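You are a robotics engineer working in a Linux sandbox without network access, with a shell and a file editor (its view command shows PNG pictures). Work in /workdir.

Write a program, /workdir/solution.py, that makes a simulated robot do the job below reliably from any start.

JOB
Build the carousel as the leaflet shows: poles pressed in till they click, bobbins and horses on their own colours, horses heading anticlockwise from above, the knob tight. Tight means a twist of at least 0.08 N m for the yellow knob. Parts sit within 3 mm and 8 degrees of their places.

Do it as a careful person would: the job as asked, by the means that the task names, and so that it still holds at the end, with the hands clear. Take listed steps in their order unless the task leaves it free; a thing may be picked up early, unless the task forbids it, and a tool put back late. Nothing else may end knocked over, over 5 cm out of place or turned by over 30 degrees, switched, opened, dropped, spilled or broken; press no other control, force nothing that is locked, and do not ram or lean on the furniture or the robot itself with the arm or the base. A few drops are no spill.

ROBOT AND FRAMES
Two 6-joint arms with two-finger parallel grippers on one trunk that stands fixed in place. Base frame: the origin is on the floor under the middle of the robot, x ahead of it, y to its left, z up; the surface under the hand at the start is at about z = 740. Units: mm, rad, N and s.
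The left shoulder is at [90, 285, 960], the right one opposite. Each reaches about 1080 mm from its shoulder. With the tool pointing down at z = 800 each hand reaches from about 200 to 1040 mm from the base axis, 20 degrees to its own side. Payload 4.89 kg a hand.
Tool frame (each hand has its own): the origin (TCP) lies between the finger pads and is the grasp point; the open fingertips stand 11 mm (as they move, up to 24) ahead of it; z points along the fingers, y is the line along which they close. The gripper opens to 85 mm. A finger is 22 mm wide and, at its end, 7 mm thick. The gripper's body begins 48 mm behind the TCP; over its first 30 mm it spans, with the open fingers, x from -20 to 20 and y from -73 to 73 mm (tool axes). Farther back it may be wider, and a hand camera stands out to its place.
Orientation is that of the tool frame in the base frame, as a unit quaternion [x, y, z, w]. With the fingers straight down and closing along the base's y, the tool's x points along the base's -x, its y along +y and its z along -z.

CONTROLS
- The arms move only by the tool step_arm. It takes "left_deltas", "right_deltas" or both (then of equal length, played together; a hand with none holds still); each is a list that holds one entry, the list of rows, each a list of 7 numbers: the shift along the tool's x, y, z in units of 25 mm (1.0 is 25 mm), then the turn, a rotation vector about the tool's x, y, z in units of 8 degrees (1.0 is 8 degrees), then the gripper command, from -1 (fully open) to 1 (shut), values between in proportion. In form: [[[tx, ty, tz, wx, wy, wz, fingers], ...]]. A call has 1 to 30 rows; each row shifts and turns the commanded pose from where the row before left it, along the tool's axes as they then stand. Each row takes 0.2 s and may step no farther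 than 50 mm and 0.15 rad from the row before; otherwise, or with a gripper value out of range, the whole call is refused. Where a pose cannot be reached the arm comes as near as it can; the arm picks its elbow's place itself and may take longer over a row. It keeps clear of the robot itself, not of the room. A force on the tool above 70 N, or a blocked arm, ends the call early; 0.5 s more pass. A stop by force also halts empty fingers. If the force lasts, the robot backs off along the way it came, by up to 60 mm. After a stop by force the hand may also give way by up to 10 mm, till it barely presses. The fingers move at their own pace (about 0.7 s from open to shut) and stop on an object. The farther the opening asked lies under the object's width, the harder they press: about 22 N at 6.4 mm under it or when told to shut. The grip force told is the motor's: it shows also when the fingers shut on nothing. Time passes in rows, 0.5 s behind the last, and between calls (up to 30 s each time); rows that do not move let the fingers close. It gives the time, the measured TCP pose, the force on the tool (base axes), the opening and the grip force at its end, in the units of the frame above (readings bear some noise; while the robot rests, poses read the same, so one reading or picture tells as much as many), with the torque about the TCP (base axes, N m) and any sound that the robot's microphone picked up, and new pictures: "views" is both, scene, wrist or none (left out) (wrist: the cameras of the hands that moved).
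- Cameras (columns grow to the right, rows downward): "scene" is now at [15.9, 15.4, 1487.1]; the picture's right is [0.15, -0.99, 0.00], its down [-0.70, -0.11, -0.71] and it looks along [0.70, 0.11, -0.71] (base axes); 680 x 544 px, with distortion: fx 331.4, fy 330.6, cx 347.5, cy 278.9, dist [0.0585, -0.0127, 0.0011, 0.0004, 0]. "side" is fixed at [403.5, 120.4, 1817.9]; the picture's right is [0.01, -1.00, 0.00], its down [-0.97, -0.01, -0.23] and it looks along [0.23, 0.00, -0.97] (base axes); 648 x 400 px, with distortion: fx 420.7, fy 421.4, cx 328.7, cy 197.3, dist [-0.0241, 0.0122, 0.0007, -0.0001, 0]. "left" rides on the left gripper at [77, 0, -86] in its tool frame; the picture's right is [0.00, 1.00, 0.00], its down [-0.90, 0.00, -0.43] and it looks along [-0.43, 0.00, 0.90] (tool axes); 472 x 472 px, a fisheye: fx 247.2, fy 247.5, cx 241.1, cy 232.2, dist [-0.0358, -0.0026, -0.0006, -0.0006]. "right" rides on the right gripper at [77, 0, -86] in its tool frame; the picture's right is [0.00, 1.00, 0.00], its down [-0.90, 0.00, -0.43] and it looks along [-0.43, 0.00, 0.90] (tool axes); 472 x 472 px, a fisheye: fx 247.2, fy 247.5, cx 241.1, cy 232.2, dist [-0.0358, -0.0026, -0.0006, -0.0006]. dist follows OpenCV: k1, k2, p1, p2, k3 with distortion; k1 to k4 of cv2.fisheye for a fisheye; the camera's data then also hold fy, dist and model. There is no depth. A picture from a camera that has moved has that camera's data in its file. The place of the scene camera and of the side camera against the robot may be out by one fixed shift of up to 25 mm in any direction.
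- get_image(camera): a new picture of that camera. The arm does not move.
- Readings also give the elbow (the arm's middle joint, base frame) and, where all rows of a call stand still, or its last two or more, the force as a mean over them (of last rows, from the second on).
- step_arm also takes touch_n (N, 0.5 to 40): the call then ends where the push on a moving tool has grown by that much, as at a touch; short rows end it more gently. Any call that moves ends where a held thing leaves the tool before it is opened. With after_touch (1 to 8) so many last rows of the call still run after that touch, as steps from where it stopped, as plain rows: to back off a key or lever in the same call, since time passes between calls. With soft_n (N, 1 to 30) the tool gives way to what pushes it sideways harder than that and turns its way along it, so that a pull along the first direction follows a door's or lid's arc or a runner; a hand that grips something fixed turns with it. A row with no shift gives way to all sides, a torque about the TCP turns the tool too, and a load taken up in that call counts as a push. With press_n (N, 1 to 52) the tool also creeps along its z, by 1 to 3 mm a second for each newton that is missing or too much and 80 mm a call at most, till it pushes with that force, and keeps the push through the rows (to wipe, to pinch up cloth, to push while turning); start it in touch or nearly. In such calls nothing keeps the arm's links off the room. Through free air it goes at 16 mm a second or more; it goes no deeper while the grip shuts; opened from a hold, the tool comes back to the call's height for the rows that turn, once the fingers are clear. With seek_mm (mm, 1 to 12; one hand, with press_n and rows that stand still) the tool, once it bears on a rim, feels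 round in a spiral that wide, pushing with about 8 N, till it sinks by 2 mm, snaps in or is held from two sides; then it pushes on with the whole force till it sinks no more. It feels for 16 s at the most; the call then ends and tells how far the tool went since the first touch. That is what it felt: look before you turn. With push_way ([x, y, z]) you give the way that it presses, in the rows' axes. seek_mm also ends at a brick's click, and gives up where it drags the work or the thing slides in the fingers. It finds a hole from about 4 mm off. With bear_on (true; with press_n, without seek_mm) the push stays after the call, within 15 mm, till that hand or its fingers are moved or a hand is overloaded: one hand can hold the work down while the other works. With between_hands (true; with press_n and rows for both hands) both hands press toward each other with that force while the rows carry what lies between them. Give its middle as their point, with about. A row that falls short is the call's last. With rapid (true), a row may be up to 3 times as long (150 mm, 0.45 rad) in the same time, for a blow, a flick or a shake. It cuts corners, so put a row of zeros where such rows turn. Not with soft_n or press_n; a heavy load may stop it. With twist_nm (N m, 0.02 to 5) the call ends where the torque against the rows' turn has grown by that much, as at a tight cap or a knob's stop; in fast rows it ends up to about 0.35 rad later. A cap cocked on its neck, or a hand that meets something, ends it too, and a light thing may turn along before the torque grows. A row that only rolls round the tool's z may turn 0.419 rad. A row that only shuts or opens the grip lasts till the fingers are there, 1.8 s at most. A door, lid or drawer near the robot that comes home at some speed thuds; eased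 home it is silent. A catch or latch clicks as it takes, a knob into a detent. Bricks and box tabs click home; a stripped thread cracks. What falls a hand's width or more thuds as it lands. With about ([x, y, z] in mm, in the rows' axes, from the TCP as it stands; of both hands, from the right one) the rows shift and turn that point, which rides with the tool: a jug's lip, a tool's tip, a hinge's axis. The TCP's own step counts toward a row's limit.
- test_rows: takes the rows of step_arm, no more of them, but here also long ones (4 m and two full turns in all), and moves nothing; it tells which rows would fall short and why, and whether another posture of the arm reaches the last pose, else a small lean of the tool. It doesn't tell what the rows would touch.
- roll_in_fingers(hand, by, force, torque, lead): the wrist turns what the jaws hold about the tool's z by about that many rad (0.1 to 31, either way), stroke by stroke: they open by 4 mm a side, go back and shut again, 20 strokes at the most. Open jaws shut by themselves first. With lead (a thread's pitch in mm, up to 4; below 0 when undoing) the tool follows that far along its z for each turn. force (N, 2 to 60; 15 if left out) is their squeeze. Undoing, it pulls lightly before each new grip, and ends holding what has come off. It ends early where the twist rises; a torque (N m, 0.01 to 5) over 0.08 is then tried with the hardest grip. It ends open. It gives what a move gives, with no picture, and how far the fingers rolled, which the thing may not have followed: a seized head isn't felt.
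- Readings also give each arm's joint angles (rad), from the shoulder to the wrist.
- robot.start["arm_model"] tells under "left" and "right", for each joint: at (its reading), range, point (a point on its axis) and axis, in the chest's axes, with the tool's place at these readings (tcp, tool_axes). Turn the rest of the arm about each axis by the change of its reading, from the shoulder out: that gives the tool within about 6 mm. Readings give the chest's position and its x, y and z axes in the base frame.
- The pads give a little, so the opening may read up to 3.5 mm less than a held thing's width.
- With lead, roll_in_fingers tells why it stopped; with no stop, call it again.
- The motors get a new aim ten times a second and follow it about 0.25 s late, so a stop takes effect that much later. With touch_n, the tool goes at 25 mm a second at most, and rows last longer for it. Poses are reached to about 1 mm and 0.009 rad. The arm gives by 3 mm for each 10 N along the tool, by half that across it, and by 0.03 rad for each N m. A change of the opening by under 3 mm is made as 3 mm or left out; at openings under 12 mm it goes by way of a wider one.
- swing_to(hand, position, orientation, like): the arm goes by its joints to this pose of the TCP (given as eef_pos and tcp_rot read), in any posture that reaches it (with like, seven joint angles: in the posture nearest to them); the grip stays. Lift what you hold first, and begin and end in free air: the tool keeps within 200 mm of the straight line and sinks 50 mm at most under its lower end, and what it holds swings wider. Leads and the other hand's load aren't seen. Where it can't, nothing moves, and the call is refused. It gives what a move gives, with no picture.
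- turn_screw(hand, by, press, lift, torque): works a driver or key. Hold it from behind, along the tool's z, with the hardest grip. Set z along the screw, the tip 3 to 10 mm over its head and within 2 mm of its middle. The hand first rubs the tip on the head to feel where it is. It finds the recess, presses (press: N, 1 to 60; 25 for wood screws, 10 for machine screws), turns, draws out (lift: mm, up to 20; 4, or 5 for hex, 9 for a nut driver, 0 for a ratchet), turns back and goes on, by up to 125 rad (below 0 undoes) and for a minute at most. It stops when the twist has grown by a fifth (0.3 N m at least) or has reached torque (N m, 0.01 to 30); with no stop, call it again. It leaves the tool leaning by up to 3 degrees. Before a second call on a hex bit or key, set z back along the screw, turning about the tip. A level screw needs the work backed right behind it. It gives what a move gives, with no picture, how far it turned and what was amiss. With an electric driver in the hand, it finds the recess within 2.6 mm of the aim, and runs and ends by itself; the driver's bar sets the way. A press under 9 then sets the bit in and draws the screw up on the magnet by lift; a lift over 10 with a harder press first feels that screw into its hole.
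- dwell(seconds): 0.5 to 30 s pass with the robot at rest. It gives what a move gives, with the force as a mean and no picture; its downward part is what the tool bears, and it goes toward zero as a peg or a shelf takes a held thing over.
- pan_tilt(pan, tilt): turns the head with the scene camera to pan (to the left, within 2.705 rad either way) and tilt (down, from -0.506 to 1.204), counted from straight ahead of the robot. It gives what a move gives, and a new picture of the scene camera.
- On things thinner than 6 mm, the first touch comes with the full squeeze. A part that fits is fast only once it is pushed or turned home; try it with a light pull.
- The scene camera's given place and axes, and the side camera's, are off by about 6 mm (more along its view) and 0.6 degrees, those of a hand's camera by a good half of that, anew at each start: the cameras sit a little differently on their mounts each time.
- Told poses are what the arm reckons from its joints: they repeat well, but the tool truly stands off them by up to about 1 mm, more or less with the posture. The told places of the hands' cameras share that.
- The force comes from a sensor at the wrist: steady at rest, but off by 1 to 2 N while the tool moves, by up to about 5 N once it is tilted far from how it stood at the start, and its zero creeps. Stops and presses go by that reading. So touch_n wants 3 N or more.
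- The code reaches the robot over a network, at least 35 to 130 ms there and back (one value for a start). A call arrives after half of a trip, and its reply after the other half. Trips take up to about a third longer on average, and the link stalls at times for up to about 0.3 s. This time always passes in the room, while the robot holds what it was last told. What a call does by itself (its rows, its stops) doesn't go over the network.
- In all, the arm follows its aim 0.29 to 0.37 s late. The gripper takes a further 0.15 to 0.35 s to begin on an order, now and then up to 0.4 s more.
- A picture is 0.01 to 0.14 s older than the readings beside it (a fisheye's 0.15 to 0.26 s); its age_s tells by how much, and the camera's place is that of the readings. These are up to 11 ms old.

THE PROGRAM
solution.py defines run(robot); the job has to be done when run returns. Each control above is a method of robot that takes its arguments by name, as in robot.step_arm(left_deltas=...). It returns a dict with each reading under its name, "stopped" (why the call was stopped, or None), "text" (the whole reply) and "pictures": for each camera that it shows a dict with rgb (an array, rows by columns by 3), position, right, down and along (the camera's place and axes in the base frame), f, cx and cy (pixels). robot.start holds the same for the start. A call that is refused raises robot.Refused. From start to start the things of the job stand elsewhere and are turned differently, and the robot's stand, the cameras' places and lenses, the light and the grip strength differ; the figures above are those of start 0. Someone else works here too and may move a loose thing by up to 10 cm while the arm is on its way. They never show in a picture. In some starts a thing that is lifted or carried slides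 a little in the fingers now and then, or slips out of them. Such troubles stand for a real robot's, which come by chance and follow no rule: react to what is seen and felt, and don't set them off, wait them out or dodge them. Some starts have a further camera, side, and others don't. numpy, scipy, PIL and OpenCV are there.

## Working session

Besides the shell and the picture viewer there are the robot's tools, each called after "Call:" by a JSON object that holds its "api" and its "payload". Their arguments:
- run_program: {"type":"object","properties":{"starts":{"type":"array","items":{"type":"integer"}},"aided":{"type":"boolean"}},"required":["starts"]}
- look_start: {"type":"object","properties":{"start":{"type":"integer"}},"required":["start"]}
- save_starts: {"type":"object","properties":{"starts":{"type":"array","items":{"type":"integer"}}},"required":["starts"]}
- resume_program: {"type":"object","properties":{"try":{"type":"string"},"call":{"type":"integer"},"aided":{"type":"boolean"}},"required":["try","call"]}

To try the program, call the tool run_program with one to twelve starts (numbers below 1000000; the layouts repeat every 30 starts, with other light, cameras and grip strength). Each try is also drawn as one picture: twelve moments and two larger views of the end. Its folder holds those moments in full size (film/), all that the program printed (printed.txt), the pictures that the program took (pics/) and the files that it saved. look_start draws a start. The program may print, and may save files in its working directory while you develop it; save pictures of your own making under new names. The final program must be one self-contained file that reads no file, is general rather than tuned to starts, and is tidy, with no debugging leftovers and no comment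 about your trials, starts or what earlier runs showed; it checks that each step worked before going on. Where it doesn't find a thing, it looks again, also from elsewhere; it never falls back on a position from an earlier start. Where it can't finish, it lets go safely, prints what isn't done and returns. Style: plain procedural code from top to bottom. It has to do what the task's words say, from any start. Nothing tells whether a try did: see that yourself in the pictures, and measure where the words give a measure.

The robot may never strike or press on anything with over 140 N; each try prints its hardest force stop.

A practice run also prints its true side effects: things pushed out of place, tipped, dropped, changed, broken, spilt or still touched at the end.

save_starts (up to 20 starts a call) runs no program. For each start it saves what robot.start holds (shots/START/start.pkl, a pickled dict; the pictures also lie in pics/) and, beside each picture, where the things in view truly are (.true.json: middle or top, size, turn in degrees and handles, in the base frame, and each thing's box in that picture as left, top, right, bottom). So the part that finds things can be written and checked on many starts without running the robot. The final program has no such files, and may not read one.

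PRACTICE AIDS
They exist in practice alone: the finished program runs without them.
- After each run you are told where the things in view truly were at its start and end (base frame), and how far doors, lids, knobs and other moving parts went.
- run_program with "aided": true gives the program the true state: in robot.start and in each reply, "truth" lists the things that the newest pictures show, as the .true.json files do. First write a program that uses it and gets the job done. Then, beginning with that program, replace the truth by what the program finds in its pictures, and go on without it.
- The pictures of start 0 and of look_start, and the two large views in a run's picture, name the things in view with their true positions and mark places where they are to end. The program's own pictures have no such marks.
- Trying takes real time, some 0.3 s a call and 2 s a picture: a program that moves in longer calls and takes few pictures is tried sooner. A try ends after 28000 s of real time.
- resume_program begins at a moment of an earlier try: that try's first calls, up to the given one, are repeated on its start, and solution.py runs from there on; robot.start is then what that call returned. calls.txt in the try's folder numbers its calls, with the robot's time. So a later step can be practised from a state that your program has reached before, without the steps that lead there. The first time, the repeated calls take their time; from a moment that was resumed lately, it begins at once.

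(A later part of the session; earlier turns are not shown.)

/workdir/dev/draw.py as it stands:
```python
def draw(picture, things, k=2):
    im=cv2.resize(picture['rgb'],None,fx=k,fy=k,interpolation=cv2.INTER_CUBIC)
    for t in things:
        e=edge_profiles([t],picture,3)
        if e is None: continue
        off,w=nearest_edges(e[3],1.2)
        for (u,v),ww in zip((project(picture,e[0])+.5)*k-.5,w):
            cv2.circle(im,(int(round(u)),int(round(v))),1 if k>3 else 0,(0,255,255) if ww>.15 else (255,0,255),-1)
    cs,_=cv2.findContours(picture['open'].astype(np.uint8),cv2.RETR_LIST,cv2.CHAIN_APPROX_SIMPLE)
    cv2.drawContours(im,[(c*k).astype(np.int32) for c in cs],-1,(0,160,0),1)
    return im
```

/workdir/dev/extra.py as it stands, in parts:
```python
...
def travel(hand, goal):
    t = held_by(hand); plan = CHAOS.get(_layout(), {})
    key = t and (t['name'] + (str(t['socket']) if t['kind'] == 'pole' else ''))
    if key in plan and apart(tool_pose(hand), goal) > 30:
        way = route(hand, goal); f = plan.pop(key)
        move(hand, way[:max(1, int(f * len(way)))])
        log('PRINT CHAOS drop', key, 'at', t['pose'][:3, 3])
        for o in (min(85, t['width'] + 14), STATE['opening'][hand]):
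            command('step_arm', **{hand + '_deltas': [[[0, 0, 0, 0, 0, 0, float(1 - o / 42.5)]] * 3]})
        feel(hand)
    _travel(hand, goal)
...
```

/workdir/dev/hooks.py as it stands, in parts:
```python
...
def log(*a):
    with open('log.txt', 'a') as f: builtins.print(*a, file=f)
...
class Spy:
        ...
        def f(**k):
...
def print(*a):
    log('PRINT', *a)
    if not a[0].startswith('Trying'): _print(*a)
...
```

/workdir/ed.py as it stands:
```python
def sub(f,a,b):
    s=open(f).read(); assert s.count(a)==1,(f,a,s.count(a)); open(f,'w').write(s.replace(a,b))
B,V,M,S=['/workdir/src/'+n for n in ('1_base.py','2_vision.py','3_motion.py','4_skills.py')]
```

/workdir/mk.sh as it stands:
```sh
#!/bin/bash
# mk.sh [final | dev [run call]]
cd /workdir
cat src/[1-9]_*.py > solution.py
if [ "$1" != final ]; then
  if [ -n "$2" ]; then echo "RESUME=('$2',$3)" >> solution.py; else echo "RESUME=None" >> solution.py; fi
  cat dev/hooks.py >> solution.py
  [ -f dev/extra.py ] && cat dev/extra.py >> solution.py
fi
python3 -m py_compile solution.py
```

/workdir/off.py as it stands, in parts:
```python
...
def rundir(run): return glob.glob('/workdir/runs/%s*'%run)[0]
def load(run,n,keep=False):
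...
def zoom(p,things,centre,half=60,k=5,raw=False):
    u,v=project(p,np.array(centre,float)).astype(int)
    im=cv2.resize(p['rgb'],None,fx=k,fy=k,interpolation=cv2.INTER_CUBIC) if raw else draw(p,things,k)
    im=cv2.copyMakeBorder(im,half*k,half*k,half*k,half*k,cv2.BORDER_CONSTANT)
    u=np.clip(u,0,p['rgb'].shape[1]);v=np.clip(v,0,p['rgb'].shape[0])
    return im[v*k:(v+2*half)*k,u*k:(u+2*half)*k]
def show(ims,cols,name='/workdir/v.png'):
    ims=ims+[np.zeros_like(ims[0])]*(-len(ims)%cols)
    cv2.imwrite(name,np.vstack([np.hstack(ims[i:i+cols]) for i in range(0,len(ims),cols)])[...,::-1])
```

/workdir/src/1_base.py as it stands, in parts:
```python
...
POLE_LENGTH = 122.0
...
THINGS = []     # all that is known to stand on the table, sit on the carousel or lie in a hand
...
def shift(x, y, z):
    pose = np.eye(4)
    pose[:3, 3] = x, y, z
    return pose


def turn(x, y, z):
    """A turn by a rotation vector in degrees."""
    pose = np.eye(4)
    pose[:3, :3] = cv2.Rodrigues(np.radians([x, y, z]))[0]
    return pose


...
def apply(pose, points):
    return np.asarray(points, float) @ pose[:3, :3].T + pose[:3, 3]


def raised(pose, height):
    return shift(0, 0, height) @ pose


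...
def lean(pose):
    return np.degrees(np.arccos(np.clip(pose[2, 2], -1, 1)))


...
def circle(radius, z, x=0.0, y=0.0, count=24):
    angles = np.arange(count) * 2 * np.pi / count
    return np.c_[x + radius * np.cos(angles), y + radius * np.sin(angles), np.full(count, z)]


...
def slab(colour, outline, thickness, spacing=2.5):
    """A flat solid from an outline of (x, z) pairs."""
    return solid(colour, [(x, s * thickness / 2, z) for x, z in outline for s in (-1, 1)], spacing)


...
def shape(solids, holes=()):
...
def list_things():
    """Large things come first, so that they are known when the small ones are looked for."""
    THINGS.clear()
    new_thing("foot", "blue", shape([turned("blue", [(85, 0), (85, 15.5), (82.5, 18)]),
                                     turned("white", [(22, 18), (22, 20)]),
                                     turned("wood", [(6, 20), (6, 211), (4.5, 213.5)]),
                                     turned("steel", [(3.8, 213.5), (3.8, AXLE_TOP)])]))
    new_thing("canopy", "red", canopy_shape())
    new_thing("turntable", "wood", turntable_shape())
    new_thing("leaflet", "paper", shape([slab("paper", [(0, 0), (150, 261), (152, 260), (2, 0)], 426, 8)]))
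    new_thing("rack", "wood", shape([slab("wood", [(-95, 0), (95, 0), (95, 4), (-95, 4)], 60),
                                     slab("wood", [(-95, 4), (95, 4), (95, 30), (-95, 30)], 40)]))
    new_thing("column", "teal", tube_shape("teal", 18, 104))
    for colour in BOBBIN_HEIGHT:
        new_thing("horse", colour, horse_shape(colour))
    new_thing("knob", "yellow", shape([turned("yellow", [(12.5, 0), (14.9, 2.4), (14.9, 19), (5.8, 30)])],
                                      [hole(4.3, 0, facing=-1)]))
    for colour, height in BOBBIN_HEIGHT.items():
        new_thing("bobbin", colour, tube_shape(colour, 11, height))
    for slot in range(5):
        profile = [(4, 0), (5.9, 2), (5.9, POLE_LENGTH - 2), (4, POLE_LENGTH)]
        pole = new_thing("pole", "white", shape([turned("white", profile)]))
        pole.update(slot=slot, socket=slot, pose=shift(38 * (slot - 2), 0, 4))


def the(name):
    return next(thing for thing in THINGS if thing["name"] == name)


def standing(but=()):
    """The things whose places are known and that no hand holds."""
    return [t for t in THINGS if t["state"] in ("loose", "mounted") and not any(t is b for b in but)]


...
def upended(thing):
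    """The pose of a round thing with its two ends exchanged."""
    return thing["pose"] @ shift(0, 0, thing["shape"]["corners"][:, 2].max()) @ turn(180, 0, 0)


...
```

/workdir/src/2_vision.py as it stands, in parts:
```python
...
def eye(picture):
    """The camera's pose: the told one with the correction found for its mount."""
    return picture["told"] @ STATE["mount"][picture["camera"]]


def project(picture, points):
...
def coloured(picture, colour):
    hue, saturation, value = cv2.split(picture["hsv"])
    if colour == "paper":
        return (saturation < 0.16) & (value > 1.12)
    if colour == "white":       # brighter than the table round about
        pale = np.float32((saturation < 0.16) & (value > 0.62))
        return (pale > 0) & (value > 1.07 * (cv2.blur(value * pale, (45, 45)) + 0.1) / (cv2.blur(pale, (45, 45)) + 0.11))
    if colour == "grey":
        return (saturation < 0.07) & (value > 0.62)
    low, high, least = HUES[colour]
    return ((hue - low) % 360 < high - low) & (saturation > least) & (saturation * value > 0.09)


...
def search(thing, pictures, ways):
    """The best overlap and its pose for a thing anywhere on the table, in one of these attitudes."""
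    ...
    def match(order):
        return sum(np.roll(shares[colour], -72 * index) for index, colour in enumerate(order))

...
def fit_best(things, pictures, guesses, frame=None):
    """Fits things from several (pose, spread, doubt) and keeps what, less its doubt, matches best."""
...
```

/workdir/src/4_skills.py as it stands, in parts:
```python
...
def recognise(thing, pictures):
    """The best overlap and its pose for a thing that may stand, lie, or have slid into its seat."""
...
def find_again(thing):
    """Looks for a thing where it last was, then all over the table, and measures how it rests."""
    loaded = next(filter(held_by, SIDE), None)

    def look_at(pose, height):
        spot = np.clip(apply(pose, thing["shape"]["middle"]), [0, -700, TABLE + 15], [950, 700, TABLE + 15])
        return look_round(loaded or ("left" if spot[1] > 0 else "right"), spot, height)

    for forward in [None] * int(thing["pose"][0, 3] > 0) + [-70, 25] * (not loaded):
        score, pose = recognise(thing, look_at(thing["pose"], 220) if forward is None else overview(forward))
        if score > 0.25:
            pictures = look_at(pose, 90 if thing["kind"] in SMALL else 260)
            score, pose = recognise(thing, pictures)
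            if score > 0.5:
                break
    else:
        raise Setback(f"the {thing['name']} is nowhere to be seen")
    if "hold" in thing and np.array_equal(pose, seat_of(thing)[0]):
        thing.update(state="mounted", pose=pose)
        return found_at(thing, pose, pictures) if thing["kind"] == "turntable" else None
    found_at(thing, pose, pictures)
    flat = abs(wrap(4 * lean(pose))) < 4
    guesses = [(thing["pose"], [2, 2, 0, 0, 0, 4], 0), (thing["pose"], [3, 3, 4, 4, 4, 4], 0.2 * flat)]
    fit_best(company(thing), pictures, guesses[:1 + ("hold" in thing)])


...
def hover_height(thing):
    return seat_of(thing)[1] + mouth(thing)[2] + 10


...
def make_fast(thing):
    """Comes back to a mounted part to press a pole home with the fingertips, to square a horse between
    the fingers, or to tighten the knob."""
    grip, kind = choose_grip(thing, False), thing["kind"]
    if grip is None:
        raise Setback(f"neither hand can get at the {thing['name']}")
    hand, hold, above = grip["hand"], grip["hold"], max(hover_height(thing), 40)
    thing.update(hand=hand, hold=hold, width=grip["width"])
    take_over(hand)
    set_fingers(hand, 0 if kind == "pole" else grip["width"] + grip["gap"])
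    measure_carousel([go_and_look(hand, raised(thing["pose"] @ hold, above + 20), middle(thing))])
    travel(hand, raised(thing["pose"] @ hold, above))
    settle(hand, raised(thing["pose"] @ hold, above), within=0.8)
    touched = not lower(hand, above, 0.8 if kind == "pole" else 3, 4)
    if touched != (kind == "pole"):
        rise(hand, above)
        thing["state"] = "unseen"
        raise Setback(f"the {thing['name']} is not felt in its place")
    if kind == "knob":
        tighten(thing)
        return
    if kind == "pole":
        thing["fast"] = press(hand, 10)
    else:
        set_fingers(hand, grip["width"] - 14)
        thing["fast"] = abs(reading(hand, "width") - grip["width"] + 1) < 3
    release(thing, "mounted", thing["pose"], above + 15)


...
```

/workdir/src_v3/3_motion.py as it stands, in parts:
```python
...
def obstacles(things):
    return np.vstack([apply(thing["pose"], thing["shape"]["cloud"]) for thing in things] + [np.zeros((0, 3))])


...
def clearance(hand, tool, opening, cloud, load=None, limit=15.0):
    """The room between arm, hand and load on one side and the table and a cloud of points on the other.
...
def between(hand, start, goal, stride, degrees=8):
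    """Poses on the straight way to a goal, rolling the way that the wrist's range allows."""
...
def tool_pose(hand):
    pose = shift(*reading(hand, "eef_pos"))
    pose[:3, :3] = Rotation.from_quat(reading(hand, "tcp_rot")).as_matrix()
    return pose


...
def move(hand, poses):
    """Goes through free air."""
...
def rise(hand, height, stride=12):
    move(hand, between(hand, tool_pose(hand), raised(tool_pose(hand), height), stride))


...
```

```bash
cd /workdir && cat > t2.py <<'EOF'
from off import *
ims=[]
for n in (165,196,369,399,429,460):
    p=load('016_start21',n)
    poles=[t for t in THINGS if t['kind']=='pole']
    t=min(poles,key=lambda t:norm(apply(t['pose'],[0,0,122])-eye(p)[:3,3]))
    c=apply(t['pose'],[0,0,120])
    ims+= [zoom(p,[t],c,30,6,True),zoom(p,[t],c,30,6)]
show(ims,4)
EOF
python3 t2.py
```

```text
(no output)
```

View /workdir/v.png

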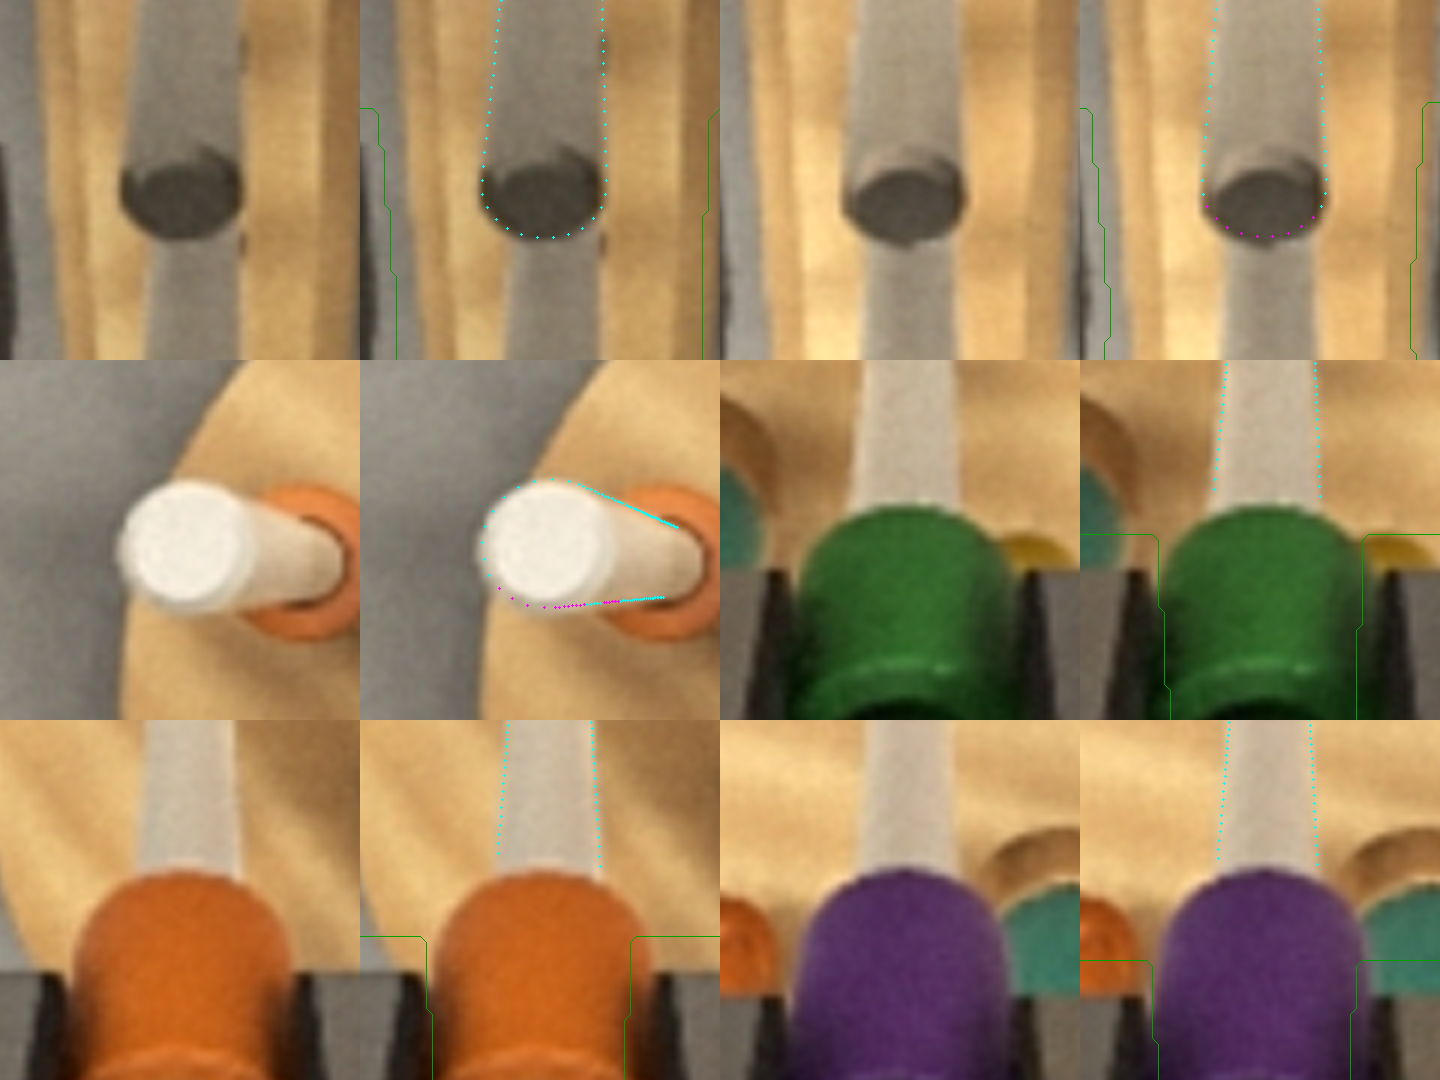

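```bash
cd /workdir && cat > e.py <<'EOF'
from ed import *
sub(B,'[(4, 0), (5.9, 2), (5.9, POLE_LENGTH - 2), (4, POLE_LENGTH)]','[(4.8, 0), (5.9, 1.2), (5.9, POLE_LENGTH - 1.2), (4.8, POLE_LENGTH)]')
EOF
python3 e.py; cat > t1.py <<'EOF'
from off import *
import os,re,time
ims=[]
for run in ('017_start7','017_start10','017_start13','017_start12'):
    L=open(rundir(run)+'/log.txt').read().split('\n')
    ns=sorted(int(f[:-4]) for f in os.listdir(rundir(run)+'/snap') if f[0].isdigit())
    known={}
    for k,(i,l) in enumerate([(i,l) for i,l in enumerate(L) if 'DROP' in l]):
        n0=int(re.match(r'#(\d+)',L[i-1])[1]); spot=np.array(re.search(r'\[(.*)\]',l)[1].split(),float)
        P=[load(run,n) for n in [k for k in ns if k>n0][:3]]
        the('leaflet')['colour']='paper'
        poles=[t for t in THINGS if t['kind']=='pole']
        for j,p in known.items(): poles[j]['pose']=p
        t=poles[k]; t['state']='unseen'; t['pose']=shift(*spot); t0=time.time()
        sc,pose=recognise(t,P); t['pose']=pose
        sh=fit_best([t],P,[(pose,[2,2,0,0,0,4],0),(pose,[3,3,4,4,4,4],.2*(lean(pose)>89))])
        ends=[t['pose'],upended(t)]
        print(run[4:],l[11:21],'score %.2f lean %.0f share %.2f'%(sc,lean(pose),sh),[e[:3,3].round() for e in ends],'d',[round(norm(e[:2,3]-spot[:2])) for e in ends],'%.0fs'%(time.time()-t0))
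        known[k]=t['pose'] if sc>.68 else shift(0,2000,0)
        im=draw(P[1],[t],1); cv2.circle(im,tuple(project(P[1],spot).astype(int).tolist()),4,(255,0,0),1); ims.append(cv2.resize(im,(380,380)))
show(ims,5)
EOF
python3 t1.py
```

```text
start7 h 25 v 90  score 0.62 lean 80 share 0.60 [array([943.,  -7., 749.]), array([1057.,  -46.,  770.])] d [225, 260] 7s
start7 h 14 v 60  score 0.62 lean 80 share 0.61 [array([945.,  -6., 748.]), array([1058.,  -47.,  770.])] d [227, 260] 4s
start7 h 14 v 90  score 0.62 lean 70 share 0.59 [array([946.,  -4., 746.]), array([1051.,  -55.,  781.])] d [229, 250] 4s
start7 h 14 v 45  score 0.67 lean 70 share 0.97 [array([ 862., -699.,  737.]), array([ 969., -650.,  770.])] d [471, 433] 4s
start7 h 8 v 30 a score 0.67 lean 58 share 0.86 [array([ 884., -705.,  730.]), array([ 960., -634.,  793.])] d [369, 307] 4s
start10 h 14 v 90  score 0.56 lean 58 share 0.67 [array([ 937., -753.,  744.]), array([ 908., -653.,  809.])] d [559, 464] 5s
start10 h 14 v 45  score 0.53 lean 90 share 0.58 [array([489., 156., 746.]), array([488., 278., 746.])] d [267, 381] 5s
start10 h 8 v 30 a score 0.53 lean 58 share 0.60 [array([865., 479., 749.]), array([793., 392., 796.])] d [619, 511] 5s
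start10 h 25 v 90  score 0.64 lean 90 share 0.88 [array([678.,  10., 746.]), array([558.,  33., 746.])] d [117, 127] 4s
start10 h 14 v 60  score 0.63 lean 90 share 0.87 [array([678.,  10., 746.]), array([558.,  34., 746.])] d [111, 156] 3s
start13 h 8 v 30 a score 0.64 lean 58 share 0.42 [array([ 928., -552.,  759.]), array([ 837., -503.,  824.])] d [421, 324] 4s
start13 h 25 v 90  score 0.81 lean 90 share 0.94 [array([ 602., -458.,  746.]), array([ 589., -337.,  746.])] d [43, 142] 4s
start13 h 14 v 60  score 0.61 lean 58 share 0.71 [array([ 979., -606.,  744.]), array([1020., -511.,  809.])] d [518, 449] 4s
start12 h 25 v 90  score 0.84 lean 70 share 0.98 [array([ 618., -233.,  745.]), array([ 590., -125.,  793.])] d [19, 131] 4s
```

View /workdir/v.png

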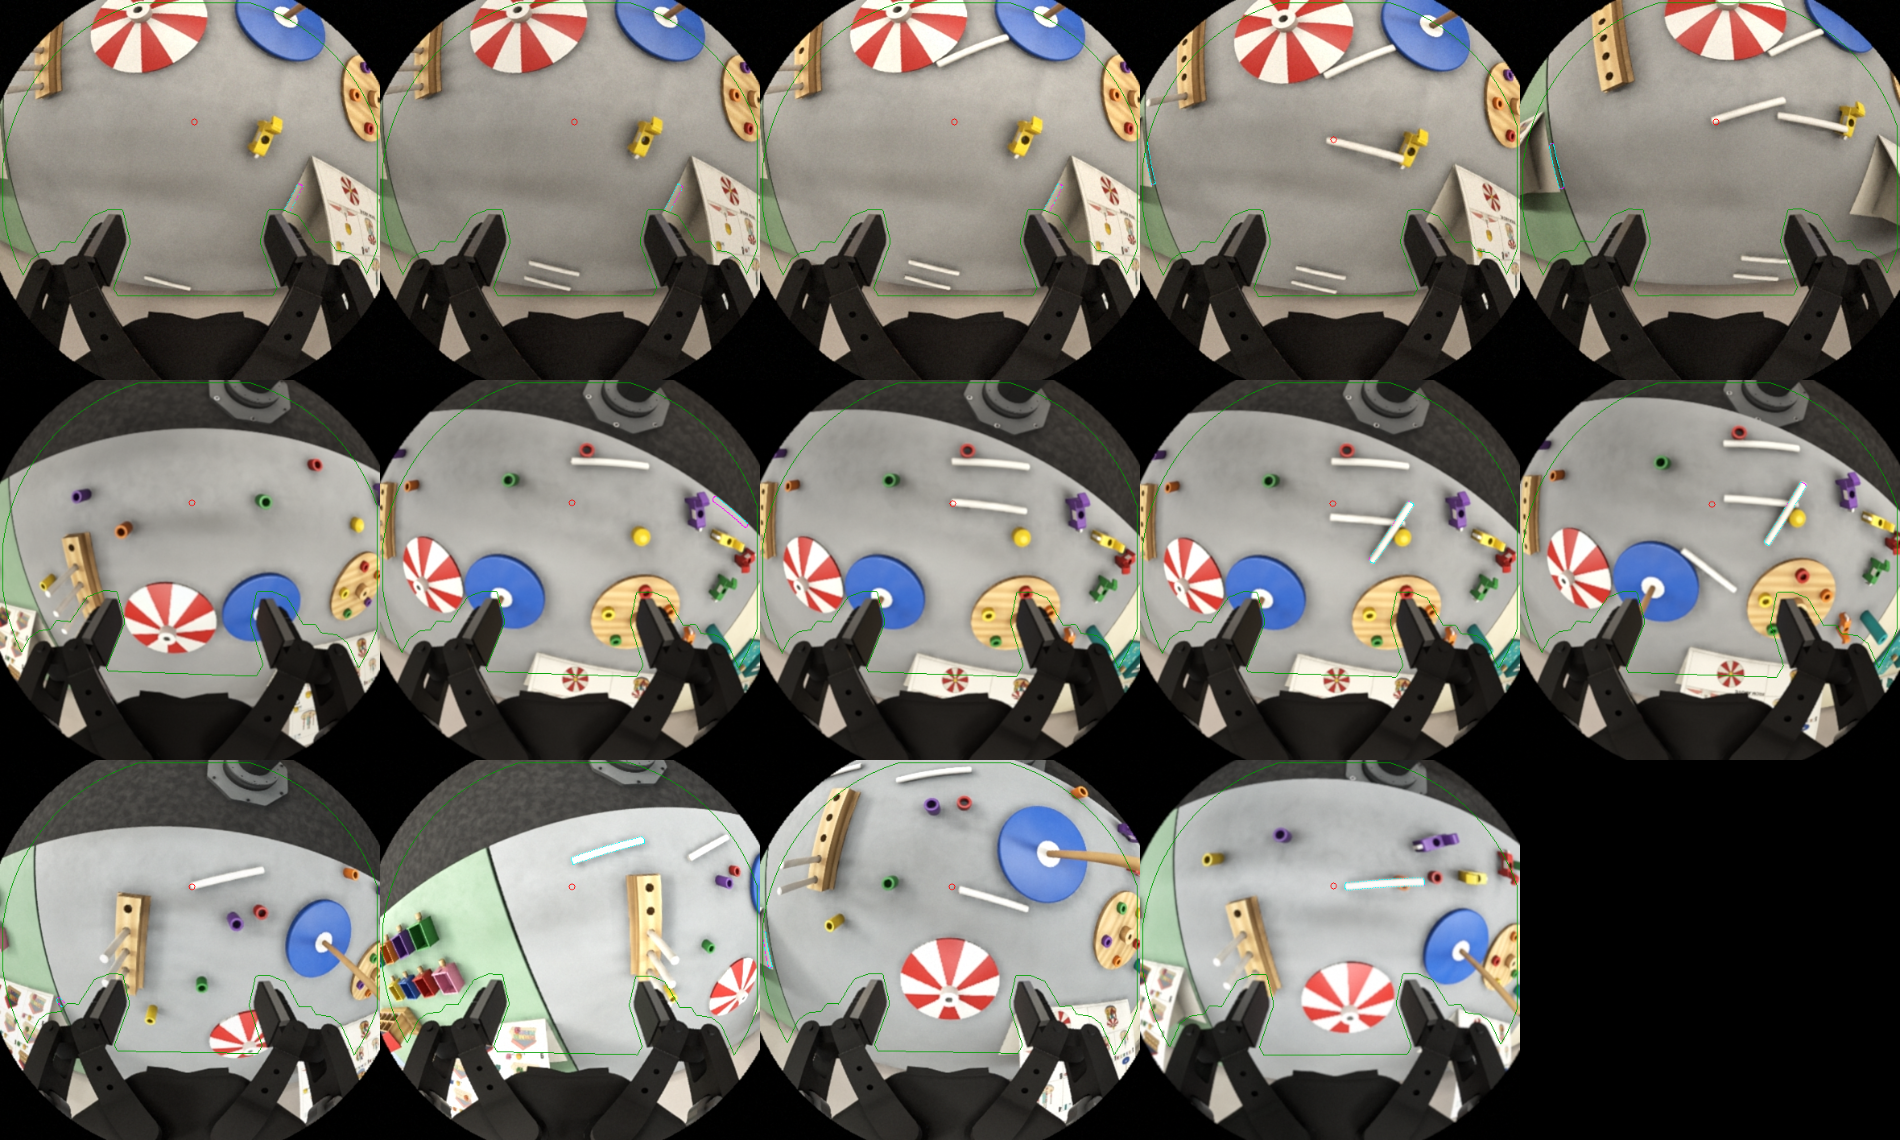

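```bash
cd /workdir && cat > e.py <<'EOF'
from ed import *
sub(V,'''    if colour == "white":       # brighter than the table round about
        pale = np.float32((saturation < 0.16) & (value > 0.62))
        return (pale > 0) & (value > 1.07 * (cv2.blur(value * pale, (45, 45)) + 0.1) / (cv2.blur(pale, (45, 45)) + 0.11))
''','''    if colour == "white":       # narrow, and brighter than the table round about
        pale = np.float32((saturation < 0.16) & (value > 0.62))
        table = (cv2.blur(value * pale, (45, 45)) + 0.1) / (cv2.blur(pale, (45, 45)) + 0.1)
        broad = cv2.morphologyEx(np.maximum(value * pale, table), cv2.MORPH_OPEN, np.ones((21, 21), np.uint8))
        return value * pale > 1.09 * broad
''')
EOF
python3 e.py; sed -i 's/im=draw(P\[1\],\[t\],1);/im=draw(P[1],[t],1); m=colour_views(t,P)[1][1]; im[m]=(im[m]*[1,.3,.3]).astype(np.uint8);/' t1.py; python3 t1.py
```

```text
start7 h 25 v 90  score 0.62 lean 70 share 0.72 [array([942.,  -7., 751.]), array([1049.,  -57.,  784.])] d [225, 247] 5s
start7 h 14 v 60  score 0.61 lean 70 share 0.67 [array([944.,  -6., 748.]), array([1050.,  -56.,  783.])] d [227, 249] 5s
start7 h 14 v 90  score 0.70 lean 90 share 0.86 [array([ 770., -251.,  746.]), array([ 704., -148.,  746.])] d [97, 170] 6s
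start7 h 14 v 45  score 0.69 lean 90 share 0.95 [array([ 878., -117.,  746.]), array([ 872., -239.,  746.])] d [111, 11] 5s
start7 h 8 v 30 a score 0.78 lean 90 share 0.86 [array([ 881., -343.,  746.]), array([ 845., -226.,  746.])] d [8, 116] 6s
start10 h 14 v 90  score 0.56 lean 58 share 0.92 [array([ 939., -752.,  729.]), array([ 919., -652.,  797.])] d [560, 470] 4s
start10 h 14 v 45  score 0.73 lean 80 share 0.77 [array([504.,   6., 746.]), array([ 545., -109.,  749.])] d [137, 68] 5s
start10 h 8 v 30 a score 0.81 lean 90 share 0.93 [array([575.,  30., 746.]), array([605., -88., 746.])] d [119, 5] 5s
start10 h 25 v 90  score 0.60 lean 90 share 0.87 [array([678.,  10., 746.]), array([558.,  33., 746.])] d [117, 127] 4s
start10 h 14 v 60  score 0.77 lean 90 share 1.00 [array([ 731., -123.,  746.]), array([781., -12., 746.])] d [91, 161] 4s
start13 h 8 v 30 a score 0.80 lean 90 share 1.00 [array([ 630., -254.,  746.]), array([ 588., -139.,  746.])] d [3, 121] 4s
start13 h 25 v 90  score 0.78 lean 90 share 0.94 [array([ 589., -337.,  746.]), array([ 602., -458.,  746.])] d [142, 43] 4s
start13 h 14 v 60  score 0.82 lean 90 share 0.99 [array([ 800., -110.,  746.]), array([803.,  12., 746.])] d [10, 132] 4s
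start12 h 25 v 90  score 0.73 lean 58 share 0.99 [array([ 618., -233.,  745.]), array([ 590., -125.,  793.])] d [19, 131] 6s
```

View /workdir/v.png

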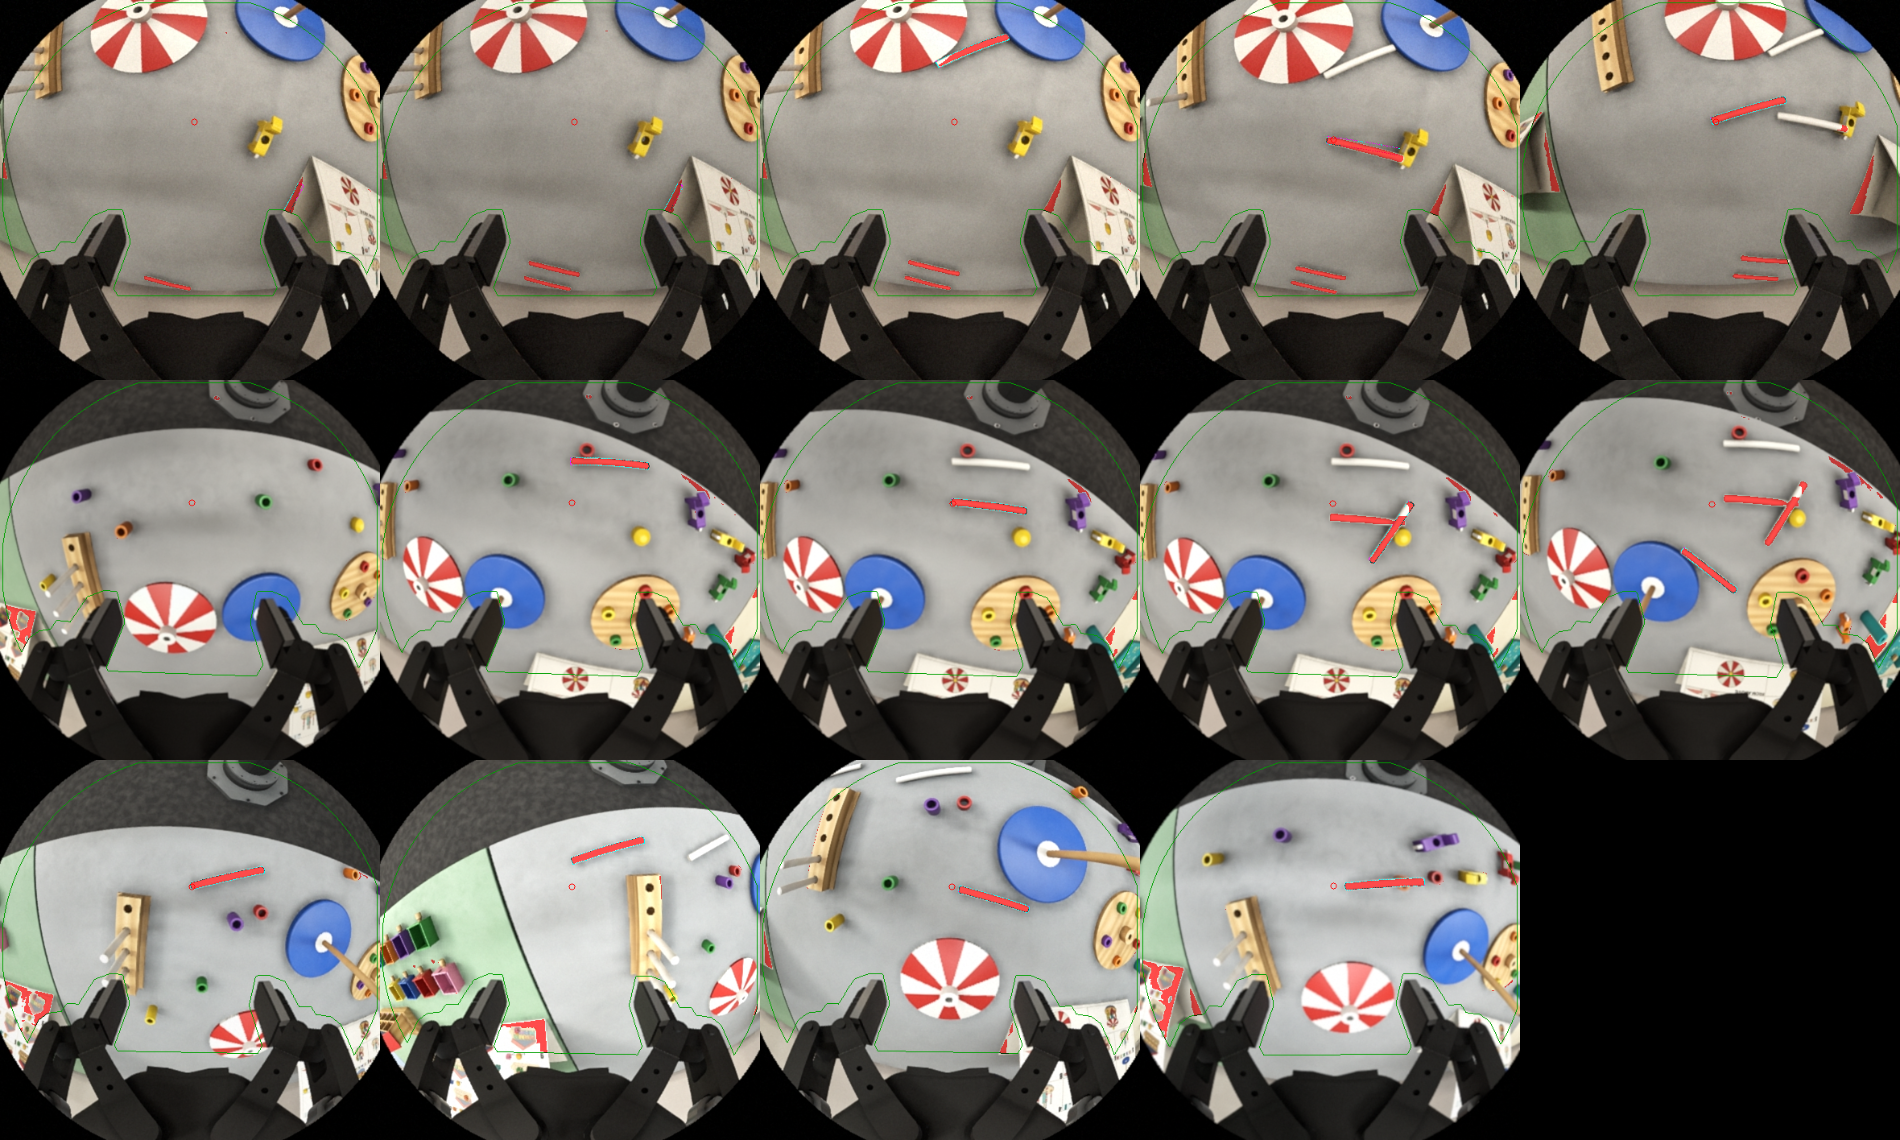

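```bash
cd /workdir && cat > e.py <<'EOF'
from ed import *
sub(B,'''shape([slab("paper", [(0, 0), (150, 261), (152, 260), (2, 0)], 426, 8)]))''','''shape([slab("paper", [(0, 0), (150, 261), (152, 260), (2, 0)], 426, 8),
                                         slab("white", [(2, 0), (152, 260), (200, 0)], 426, 30)]))''')
sub(S,'''            if score > 0.5:
                break''','''            if score > (0.62 if thing["kind"] == "pole" else 0.5):
                break''')
sub(S,'''    hand, hold, above = grip["hand"], grip["hold"], max(hover_height(thing), 40)
''','''    hand, hold, above = grip["hand"], raised(grip["hold"], 5 * (kind == "knob")), max(hover_height(thing), 40)
''')
sub('dev/chaos.py','''        log('PRINT CHAOS drop',''','''        if plan.pop('topple ' + key, 0):
            rise(hand, 22); a = tool_pose(hand)
            ways = [a @ shift(0, 0, 15) @ turn(*v) @ shift(0, 0, -15) for v in ([(42, 0, 0), (-42, 0, 0)] if t['kind'] == 'horse' else [(0, 55, 0), (0, -55, 0)])]
            move(hand, between(hand, a, max(ways, key=lambda w: clearance(hand, w, t['width'] + 14, obstacles(standing()))), 10))
        log('PRINT CHAOS drop',''')
EOF
python3 e.py; python3 t1.py | head -3; cat dev/chaos.py > dev/extra.py; cat >> dev/extra.py <<'EOF'
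CHAOS = {0: {'pole0': .3, 'yellow bobbin': .3, 'topple yellow bobbin': 1},
         1: {'pole3': .4, 'green horse': .3, 'topple green horse': 1},
         2: {'column': .3, 'topple column': 1, 'knob': .3, 'topple knob': 1},
         4: {'pole1': .5, 'red bobbin': .3, 'topple red bobbin': 1, 'purple horse': .3, 'topple purple horse': 1}}
EOF
./mk.sh dev
```

```text
start7 h 25 v 90  score 0.58 lean 58 share 0.91 [array([ 940., -711.,  744.]), array([ 953., -609.,  809.])] d [502, 404] 3s
start7 h 14 v 60  score 0.56 lean 58 share 0.94 [array([ 944., -711.,  744.]), array([ 953., -608.,  809.])] d [502, 403] 4s
start7 h 14 v 90  score 0.70 lean 90 share 0.86 [array([ 770., -251.,  746.]), array([ 704., -148.,  746.])] d [97, 170] 5s
```

Call:
{"api": "run_program", "payload": {"starts": [0,1,2,4], "aided": true}}

```text
start 0: the program ran to its end; ended at 182 s after 68 calls; force stops 0; side effects: none; picture: runs/018_start0/film.png
truly, at the start (base frame, mm): carousel foot middle [744.0, 40.0, 853.0], turned -94.0 degrees; carousel turntable middle [755.0, 301.0, 758.0], turned 6.0 degrees; centre column middle [567.0, 440.0, 792.0], turned -18.0 degrees; red bobbin middle [515.0, -142.0, 750.0], turned -115.0 degrees; red horse middle [588.0, 67.0, 769.0], turned 50.0 degrees; yellow bobbin middle [647.0, -82.0, 761.0], turned 49.0 degrees; yellow horse middle [523.0, 278.0, 769.0], turned 134.0 degrees; green bobbin middle [577.0, -299.0, 753.0], turned -141.0 degrees; green horse middle [545.0, 490.0, 769.0], turned -179.0 degrees; purple bobbin middle [592.0, -60.0, 758.0], turned -175.0 degrees; purple horse middle [651.0, 575.0, 769.0], turned 129.0 degrees; orange bobbin middle [526.0, -20.0, 755.0], turned -177.0 degrees; orange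 horse middle [588.0, 210.0, 769.0], turned -16.0 degrees; striped canopy middle [777.0, -174.0, 766.0], turned 89.0 degrees; white pole middle [638.0, -332.0, 805.0], turned -88.0 degrees; white pole middle [676.0, -330.0, 805.0], turned -88.0 degrees
truly, at the end (base frame, mm): carousel foot middle [744.0, 40.0, 853.0], turned -94.0 degrees; carousel turntable middle [765.0, 256.0, 758.0], turned -30.0 degrees; centre column middle [567.0, 440.0, 792.0], turned -18.0 degrees; red bobbin middle [515.0, -142.0, 750.0], turned -115.0 degrees; red horse middle [588.0, 67.0, 769.0], turned 50.0 degrees; yellow bobbin middle [647.0, -82.0, 761.0], turned 49.0 degrees; yellow horse middle [523.0, 278.0, 769.0], turned 134.0 degrees; green bobbin middle [577.0, -299.0, 753.0], turned -141.0 degrees; green horse middle [545.0, 490.0, 769.0], turned -179.0 degrees; purple bobbin middle [592.0, -60.0, 758.0], turned -175.0 degrees; purple horse middle [651.0, 575.0, 769.0], turned 129.0 degrees; orange bobbin middle [526.0, -20.0, 755.0], turned -177.0 degrees; orange horse middle [588.0, 210.0, 769.0], turned -16.0 degrees; striped canopy middle [777.0, -174.0, 766.0], turned 89.0 degrees; white pole middle [638.0, -332.0, 805.0], turned -88.0 degrees; white pole middle [676.0, -330.0, 805.0], turned -88.0 degrees
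Giving up: the left hand finds no place to look from. Not done: turntable, column, pole, pole, pole, pole, pole, red bobbin, green bobbin, orange bobbin, purple bobbin, yellow bobbin, red horse, green horse, orange horse, purple horse, yellow horse, canopy, knob.

start 1: the program ran to its end; ended at 172 s after 68 calls; force stops 0; side effects: none; picture: runs/018_start1/film.png
truly, at the start (base frame, mm): carousel foot middle [680.0, -85.0, 853.0], turned -90.0 degrees; carousel turntable middle [749.0, 161.0, 758.0], turned -1.0 degrees; centre column middle [608.0, 302.0, 792.0], turned 93.0 degrees; red bobbin middle [799.0, 27.0, 750.0], turned 122.0 degrees; red horse middle [604.0, 384.0, 769.0], turned 90.0 degrees; yellow bobbin middle [467.0, -259.0, 761.0], turned 114.0 degrees; yellow horse middle [490.0, 3.0, 769.0], turned -97.0 degrees; green bobbin middle [543.0, -33.0, 753.0], turned -155.0 degrees; green horse middle [491.0, 395.0, 769.0], turned 163.0 degrees; purple bobbin middle [571.0, -484.0, 758.0], turned -28.0 degrees; purple horse middle [504.0, -115.0, 769.0], turned -89.0 degrees; orange bobbin middle [461.0, -123.0, 755.0], turned 138.0 degrees; orange horse middle [519.0, 217.0, 769.0], turned 9.0 degrees; striped canopy middle [600.0, -291.0, 766.0], turned -93.0 degrees; white pole middle [720.0, -548.0, 805.0], turned -55.0 degrees; white pole middle [751.0, -526.0, 805.0], turned -55.0 degrees
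truly, at the end (base frame, mm): carousel foot middle [680.0, -85.0, 853.0], turned -90.0 degrees; carousel turntable middle [710.0, 142.0, 758.0], turned 6.0 degrees; centre column middle [608.0, 302.0, 792.0], turned 93.0 degrees; red bobbin middle [799.0, 27.0, 750.0], turned 122.0 degrees; red horse middle [604.0, 384.0, 769.0], turned 90.0 degrees; yellow bobbin middle [467.0, -259.0, 761.0], turned 114.0 degrees; yellow horse middle [490.0, 3.0, 769.0], turned -97.0 degrees; green bobbin middle [543.0, -33.0, 753.0], turned -155.0 degrees; green horse middle [491.0, 395.0, 769.0], turned 163.0 degrees; purple bobbin middle [571.0, -484.0, 758.0], turned -28.0 degrees; purple horse middle [504.0, -115.0, 769.0], turned -89.0 degrees; orange bobbin middle [461.0, -123.0, 755.0], turned 138.0 degrees; orange horse middle [519.0, 217.0, 769.0], turned 9.0 degrees; striped canopy middle [600.0, -291.0, 766.0], turned -93.0 degrees; white pole middle [720.0, -548.0, 805.0], turned -55.0 degrees; white pole middle [751.0, -526.0, 805.0], turned -55.0 degrees
Giving up: the left hand finds no place to look from. Not done: turntable, column, pole, pole, pole, pole, pole, red bobbin, green bobbin, orange bobbin, purple bobbin, yellow bobbin, red horse, green horse, orange horse, purple horse, yellow horse, canopy, knob.

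start 2: the program ran to its end; ended at 226 s after 95 calls; force stops 0; side effects: none; picture: runs/018_start2/film.png
truly, at the start (base frame, mm): carousel foot middle [688.0, 21.0, 853.0], turned -92.0 degrees; carousel turntable middle [734.0, 224.0, 758.0], turned 2.0 degrees; centre column middle [592.0, 179.0, 792.0], turned 31.0 degrees; red bobbin middle [846.0, -38.0, 750.0], turned 129.0 degrees; red horse middle [573.0, 327.0, 769.0], turned 148.0 degrees; yellow bobbin middle [503.0, 130.0, 761.0], turned 126.0 degrees; yellow horse middle [523.0, -121.0, 769.0], turned -94.0 degrees; green bobbin middle [467.0, -86.0, 753.0], turned 109.0 degrees; green horse middle [508.0, 206.0, 769.0], turned -57.0 degrees; purple bobbin middle [485.0, -253.0, 758.0], turned -177.0 degrees; purple horse middle [719.0, 439.0, 769.0], turned -160.0 degrees; orange bobbin middle [514.0, -197.0, 755.0], turned -11.0 degrees; orange horse middle [545.0, 76.0, 769.0], turned 175.0 degrees; striped canopy middle [678.0, -199.0, 766.0], turned 179.0 degrees; white pole middle [698.0, -356.0, 805.0], turned -113.0 degrees; white pole middle [733.0, -371.0, 805.0], turned -113.0 degrees
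truly, at the end (base frame, mm): carousel foot middle [688.0, 21.0, 853.0], turned -92.0 degrees; carousel turntable middle [737.0, 226.0, 758.0], turned 0.0 degrees; centre column middle [592.0, 179.0, 792.0], turned 31.0 degrees; red bobbin middle [846.0, -38.0, 750.0], turned 129.0 degrees; red horse middle [573.0, 327.0, 769.0], turned 148.0 degrees; yellow bobbin middle [503.0, 130.0, 761.0], turned 126.0 degrees; yellow horse middle [523.0, -121.0, 769.0], turned -94.0 degrees; green bobbin middle [467.0, -86.0, 753.0], turned 109.0 degrees; green horse middle [508.0, 206.0, 769.0], turned -57.0 degrees; purple bobbin middle [485.0, -253.0, 758.0], turned -177.0 degrees; purple horse middle [719.0, 439.0, 769.0], turned -160.0 degrees; orange bobbin middle [514.0, -197.0, 755.0], turned -11.0 degrees; orange horse middle [545.0, 76.0, 769.0], turned 175.0 degrees; striped canopy middle [678.0, -199.0, 766.0], turned 179.0 degrees; white pole middle [698.0, -356.0, 805.0], turned -113.0 degrees; white pole middle [733.0, -371.0, 805.0], turned -113.0 degrees
Giving up: the left hand finds no place to look from. Not done: turntable, column, pole, pole, pole, pole, pole, red bobbin, green bobbin, orange bobbin, purple bobbin, yellow bobbin, red horse, green horse, orange horse, purple horse, yellow horse, canopy, knob.

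start 4: the program ran to its end; ended at 177 s after 68 calls; force stops 0; side effects: none; picture: runs/018_start4/film.png
truly, at the start (base frame, mm): carousel foot middle [738.0, 52.0, 853.0], turned -97.0 degrees; carousel turntable middle [770.0, 289.0, 758.0], turned -67.0 degrees; centre column middle [731.0, 452.0, 792.0], turned -103.0 degrees; red bobbin middle [554.0, -80.0, 750.0], turned 125.0 degrees; red horse middle [580.0, 263.0, 769.0], turned 129.0 degrees; yellow bobbin middle [523.0, -275.0, 761.0], turned -46.0 degrees; yellow horse middle [558.0, 78.0, 769.0], turned 113.0 degrees; green bobbin middle [509.0, -396.0, 753.0], turned -122.0 degrees; green horse middle [565.0, 380.0, 769.0], turned -36.0 degrees; purple bobbin middle [611.0, -196.0, 758.0], turned 154.0 degrees; purple horse middle [616.0, 172.0, 769.0], turned -91.0 degrees; orange bobbin middle [743.0, -386.0, 755.0], turned 11.0 degrees; orange horse middle [684.0, 558.0, 769.0], turned -170.0 degrees; striped canopy middle [781.0, -165.0, 766.0], turned -96.0 degrees; white pole middle [664.0, -320.0, 805.0], turned -90.0 degrees; white pole middle [702.0, -320.0, 805.0], turned -90.0 degrees
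truly, at the end (base frame, mm): carousel foot middle [738.0, 52.0, 853.0], turned -97.0 degrees; carousel turntable middle [737.0, 282.0, 758.0], turned -114.0 degrees; centre column middle [731.0, 452.0, 792.0], turned -103.0 degrees; red bobbin middle [554.0, -80.0, 750.0], turned 125.0 degrees; red horse middle [580.0, 263.0, 769.0], turned 129.0 degrees; yellow bobbin middle [523.0, -275.0, 761.0], turned -46.0 degrees; yellow horse middle [558.0, 78.0, 769.0], turned 113.0 degrees; green bobbin middle [509.0, -396.0, 753.0], turned -122.0 degrees; green horse middle [565.0, 380.0, 769.0], turned -36.0 degrees; purple bobbin middle [611.0, -196.0, 758.0], turned 154.0 degrees; purple horse middle [616.0, 172.0, 769.0], turned -91.0 degrees; orange bobbin middle [743.0, -386.0, 755.0], turned 11.0 degrees; orange horse middle [684.0, 558.0, 769.0], turned -170.0 degrees; striped canopy middle [781.0, -165.0, 766.0], turned -96.0 degrees; white pole middle [664.0, -320.0, 805.0], turned -90.0 degrees; white pole middle [702.0, -320.0, 805.0], turned -90.0 degrees
Giving up: the left hand finds no place to look from. Not done: turntable, column, pole, pole, pole, pole, pole, red bobbin, green bobbin, orange bobbin, purple bobbin, yellow bobbin, red horse, green horse, orange horse, purple horse, yellow horse, canopy, knob.
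```

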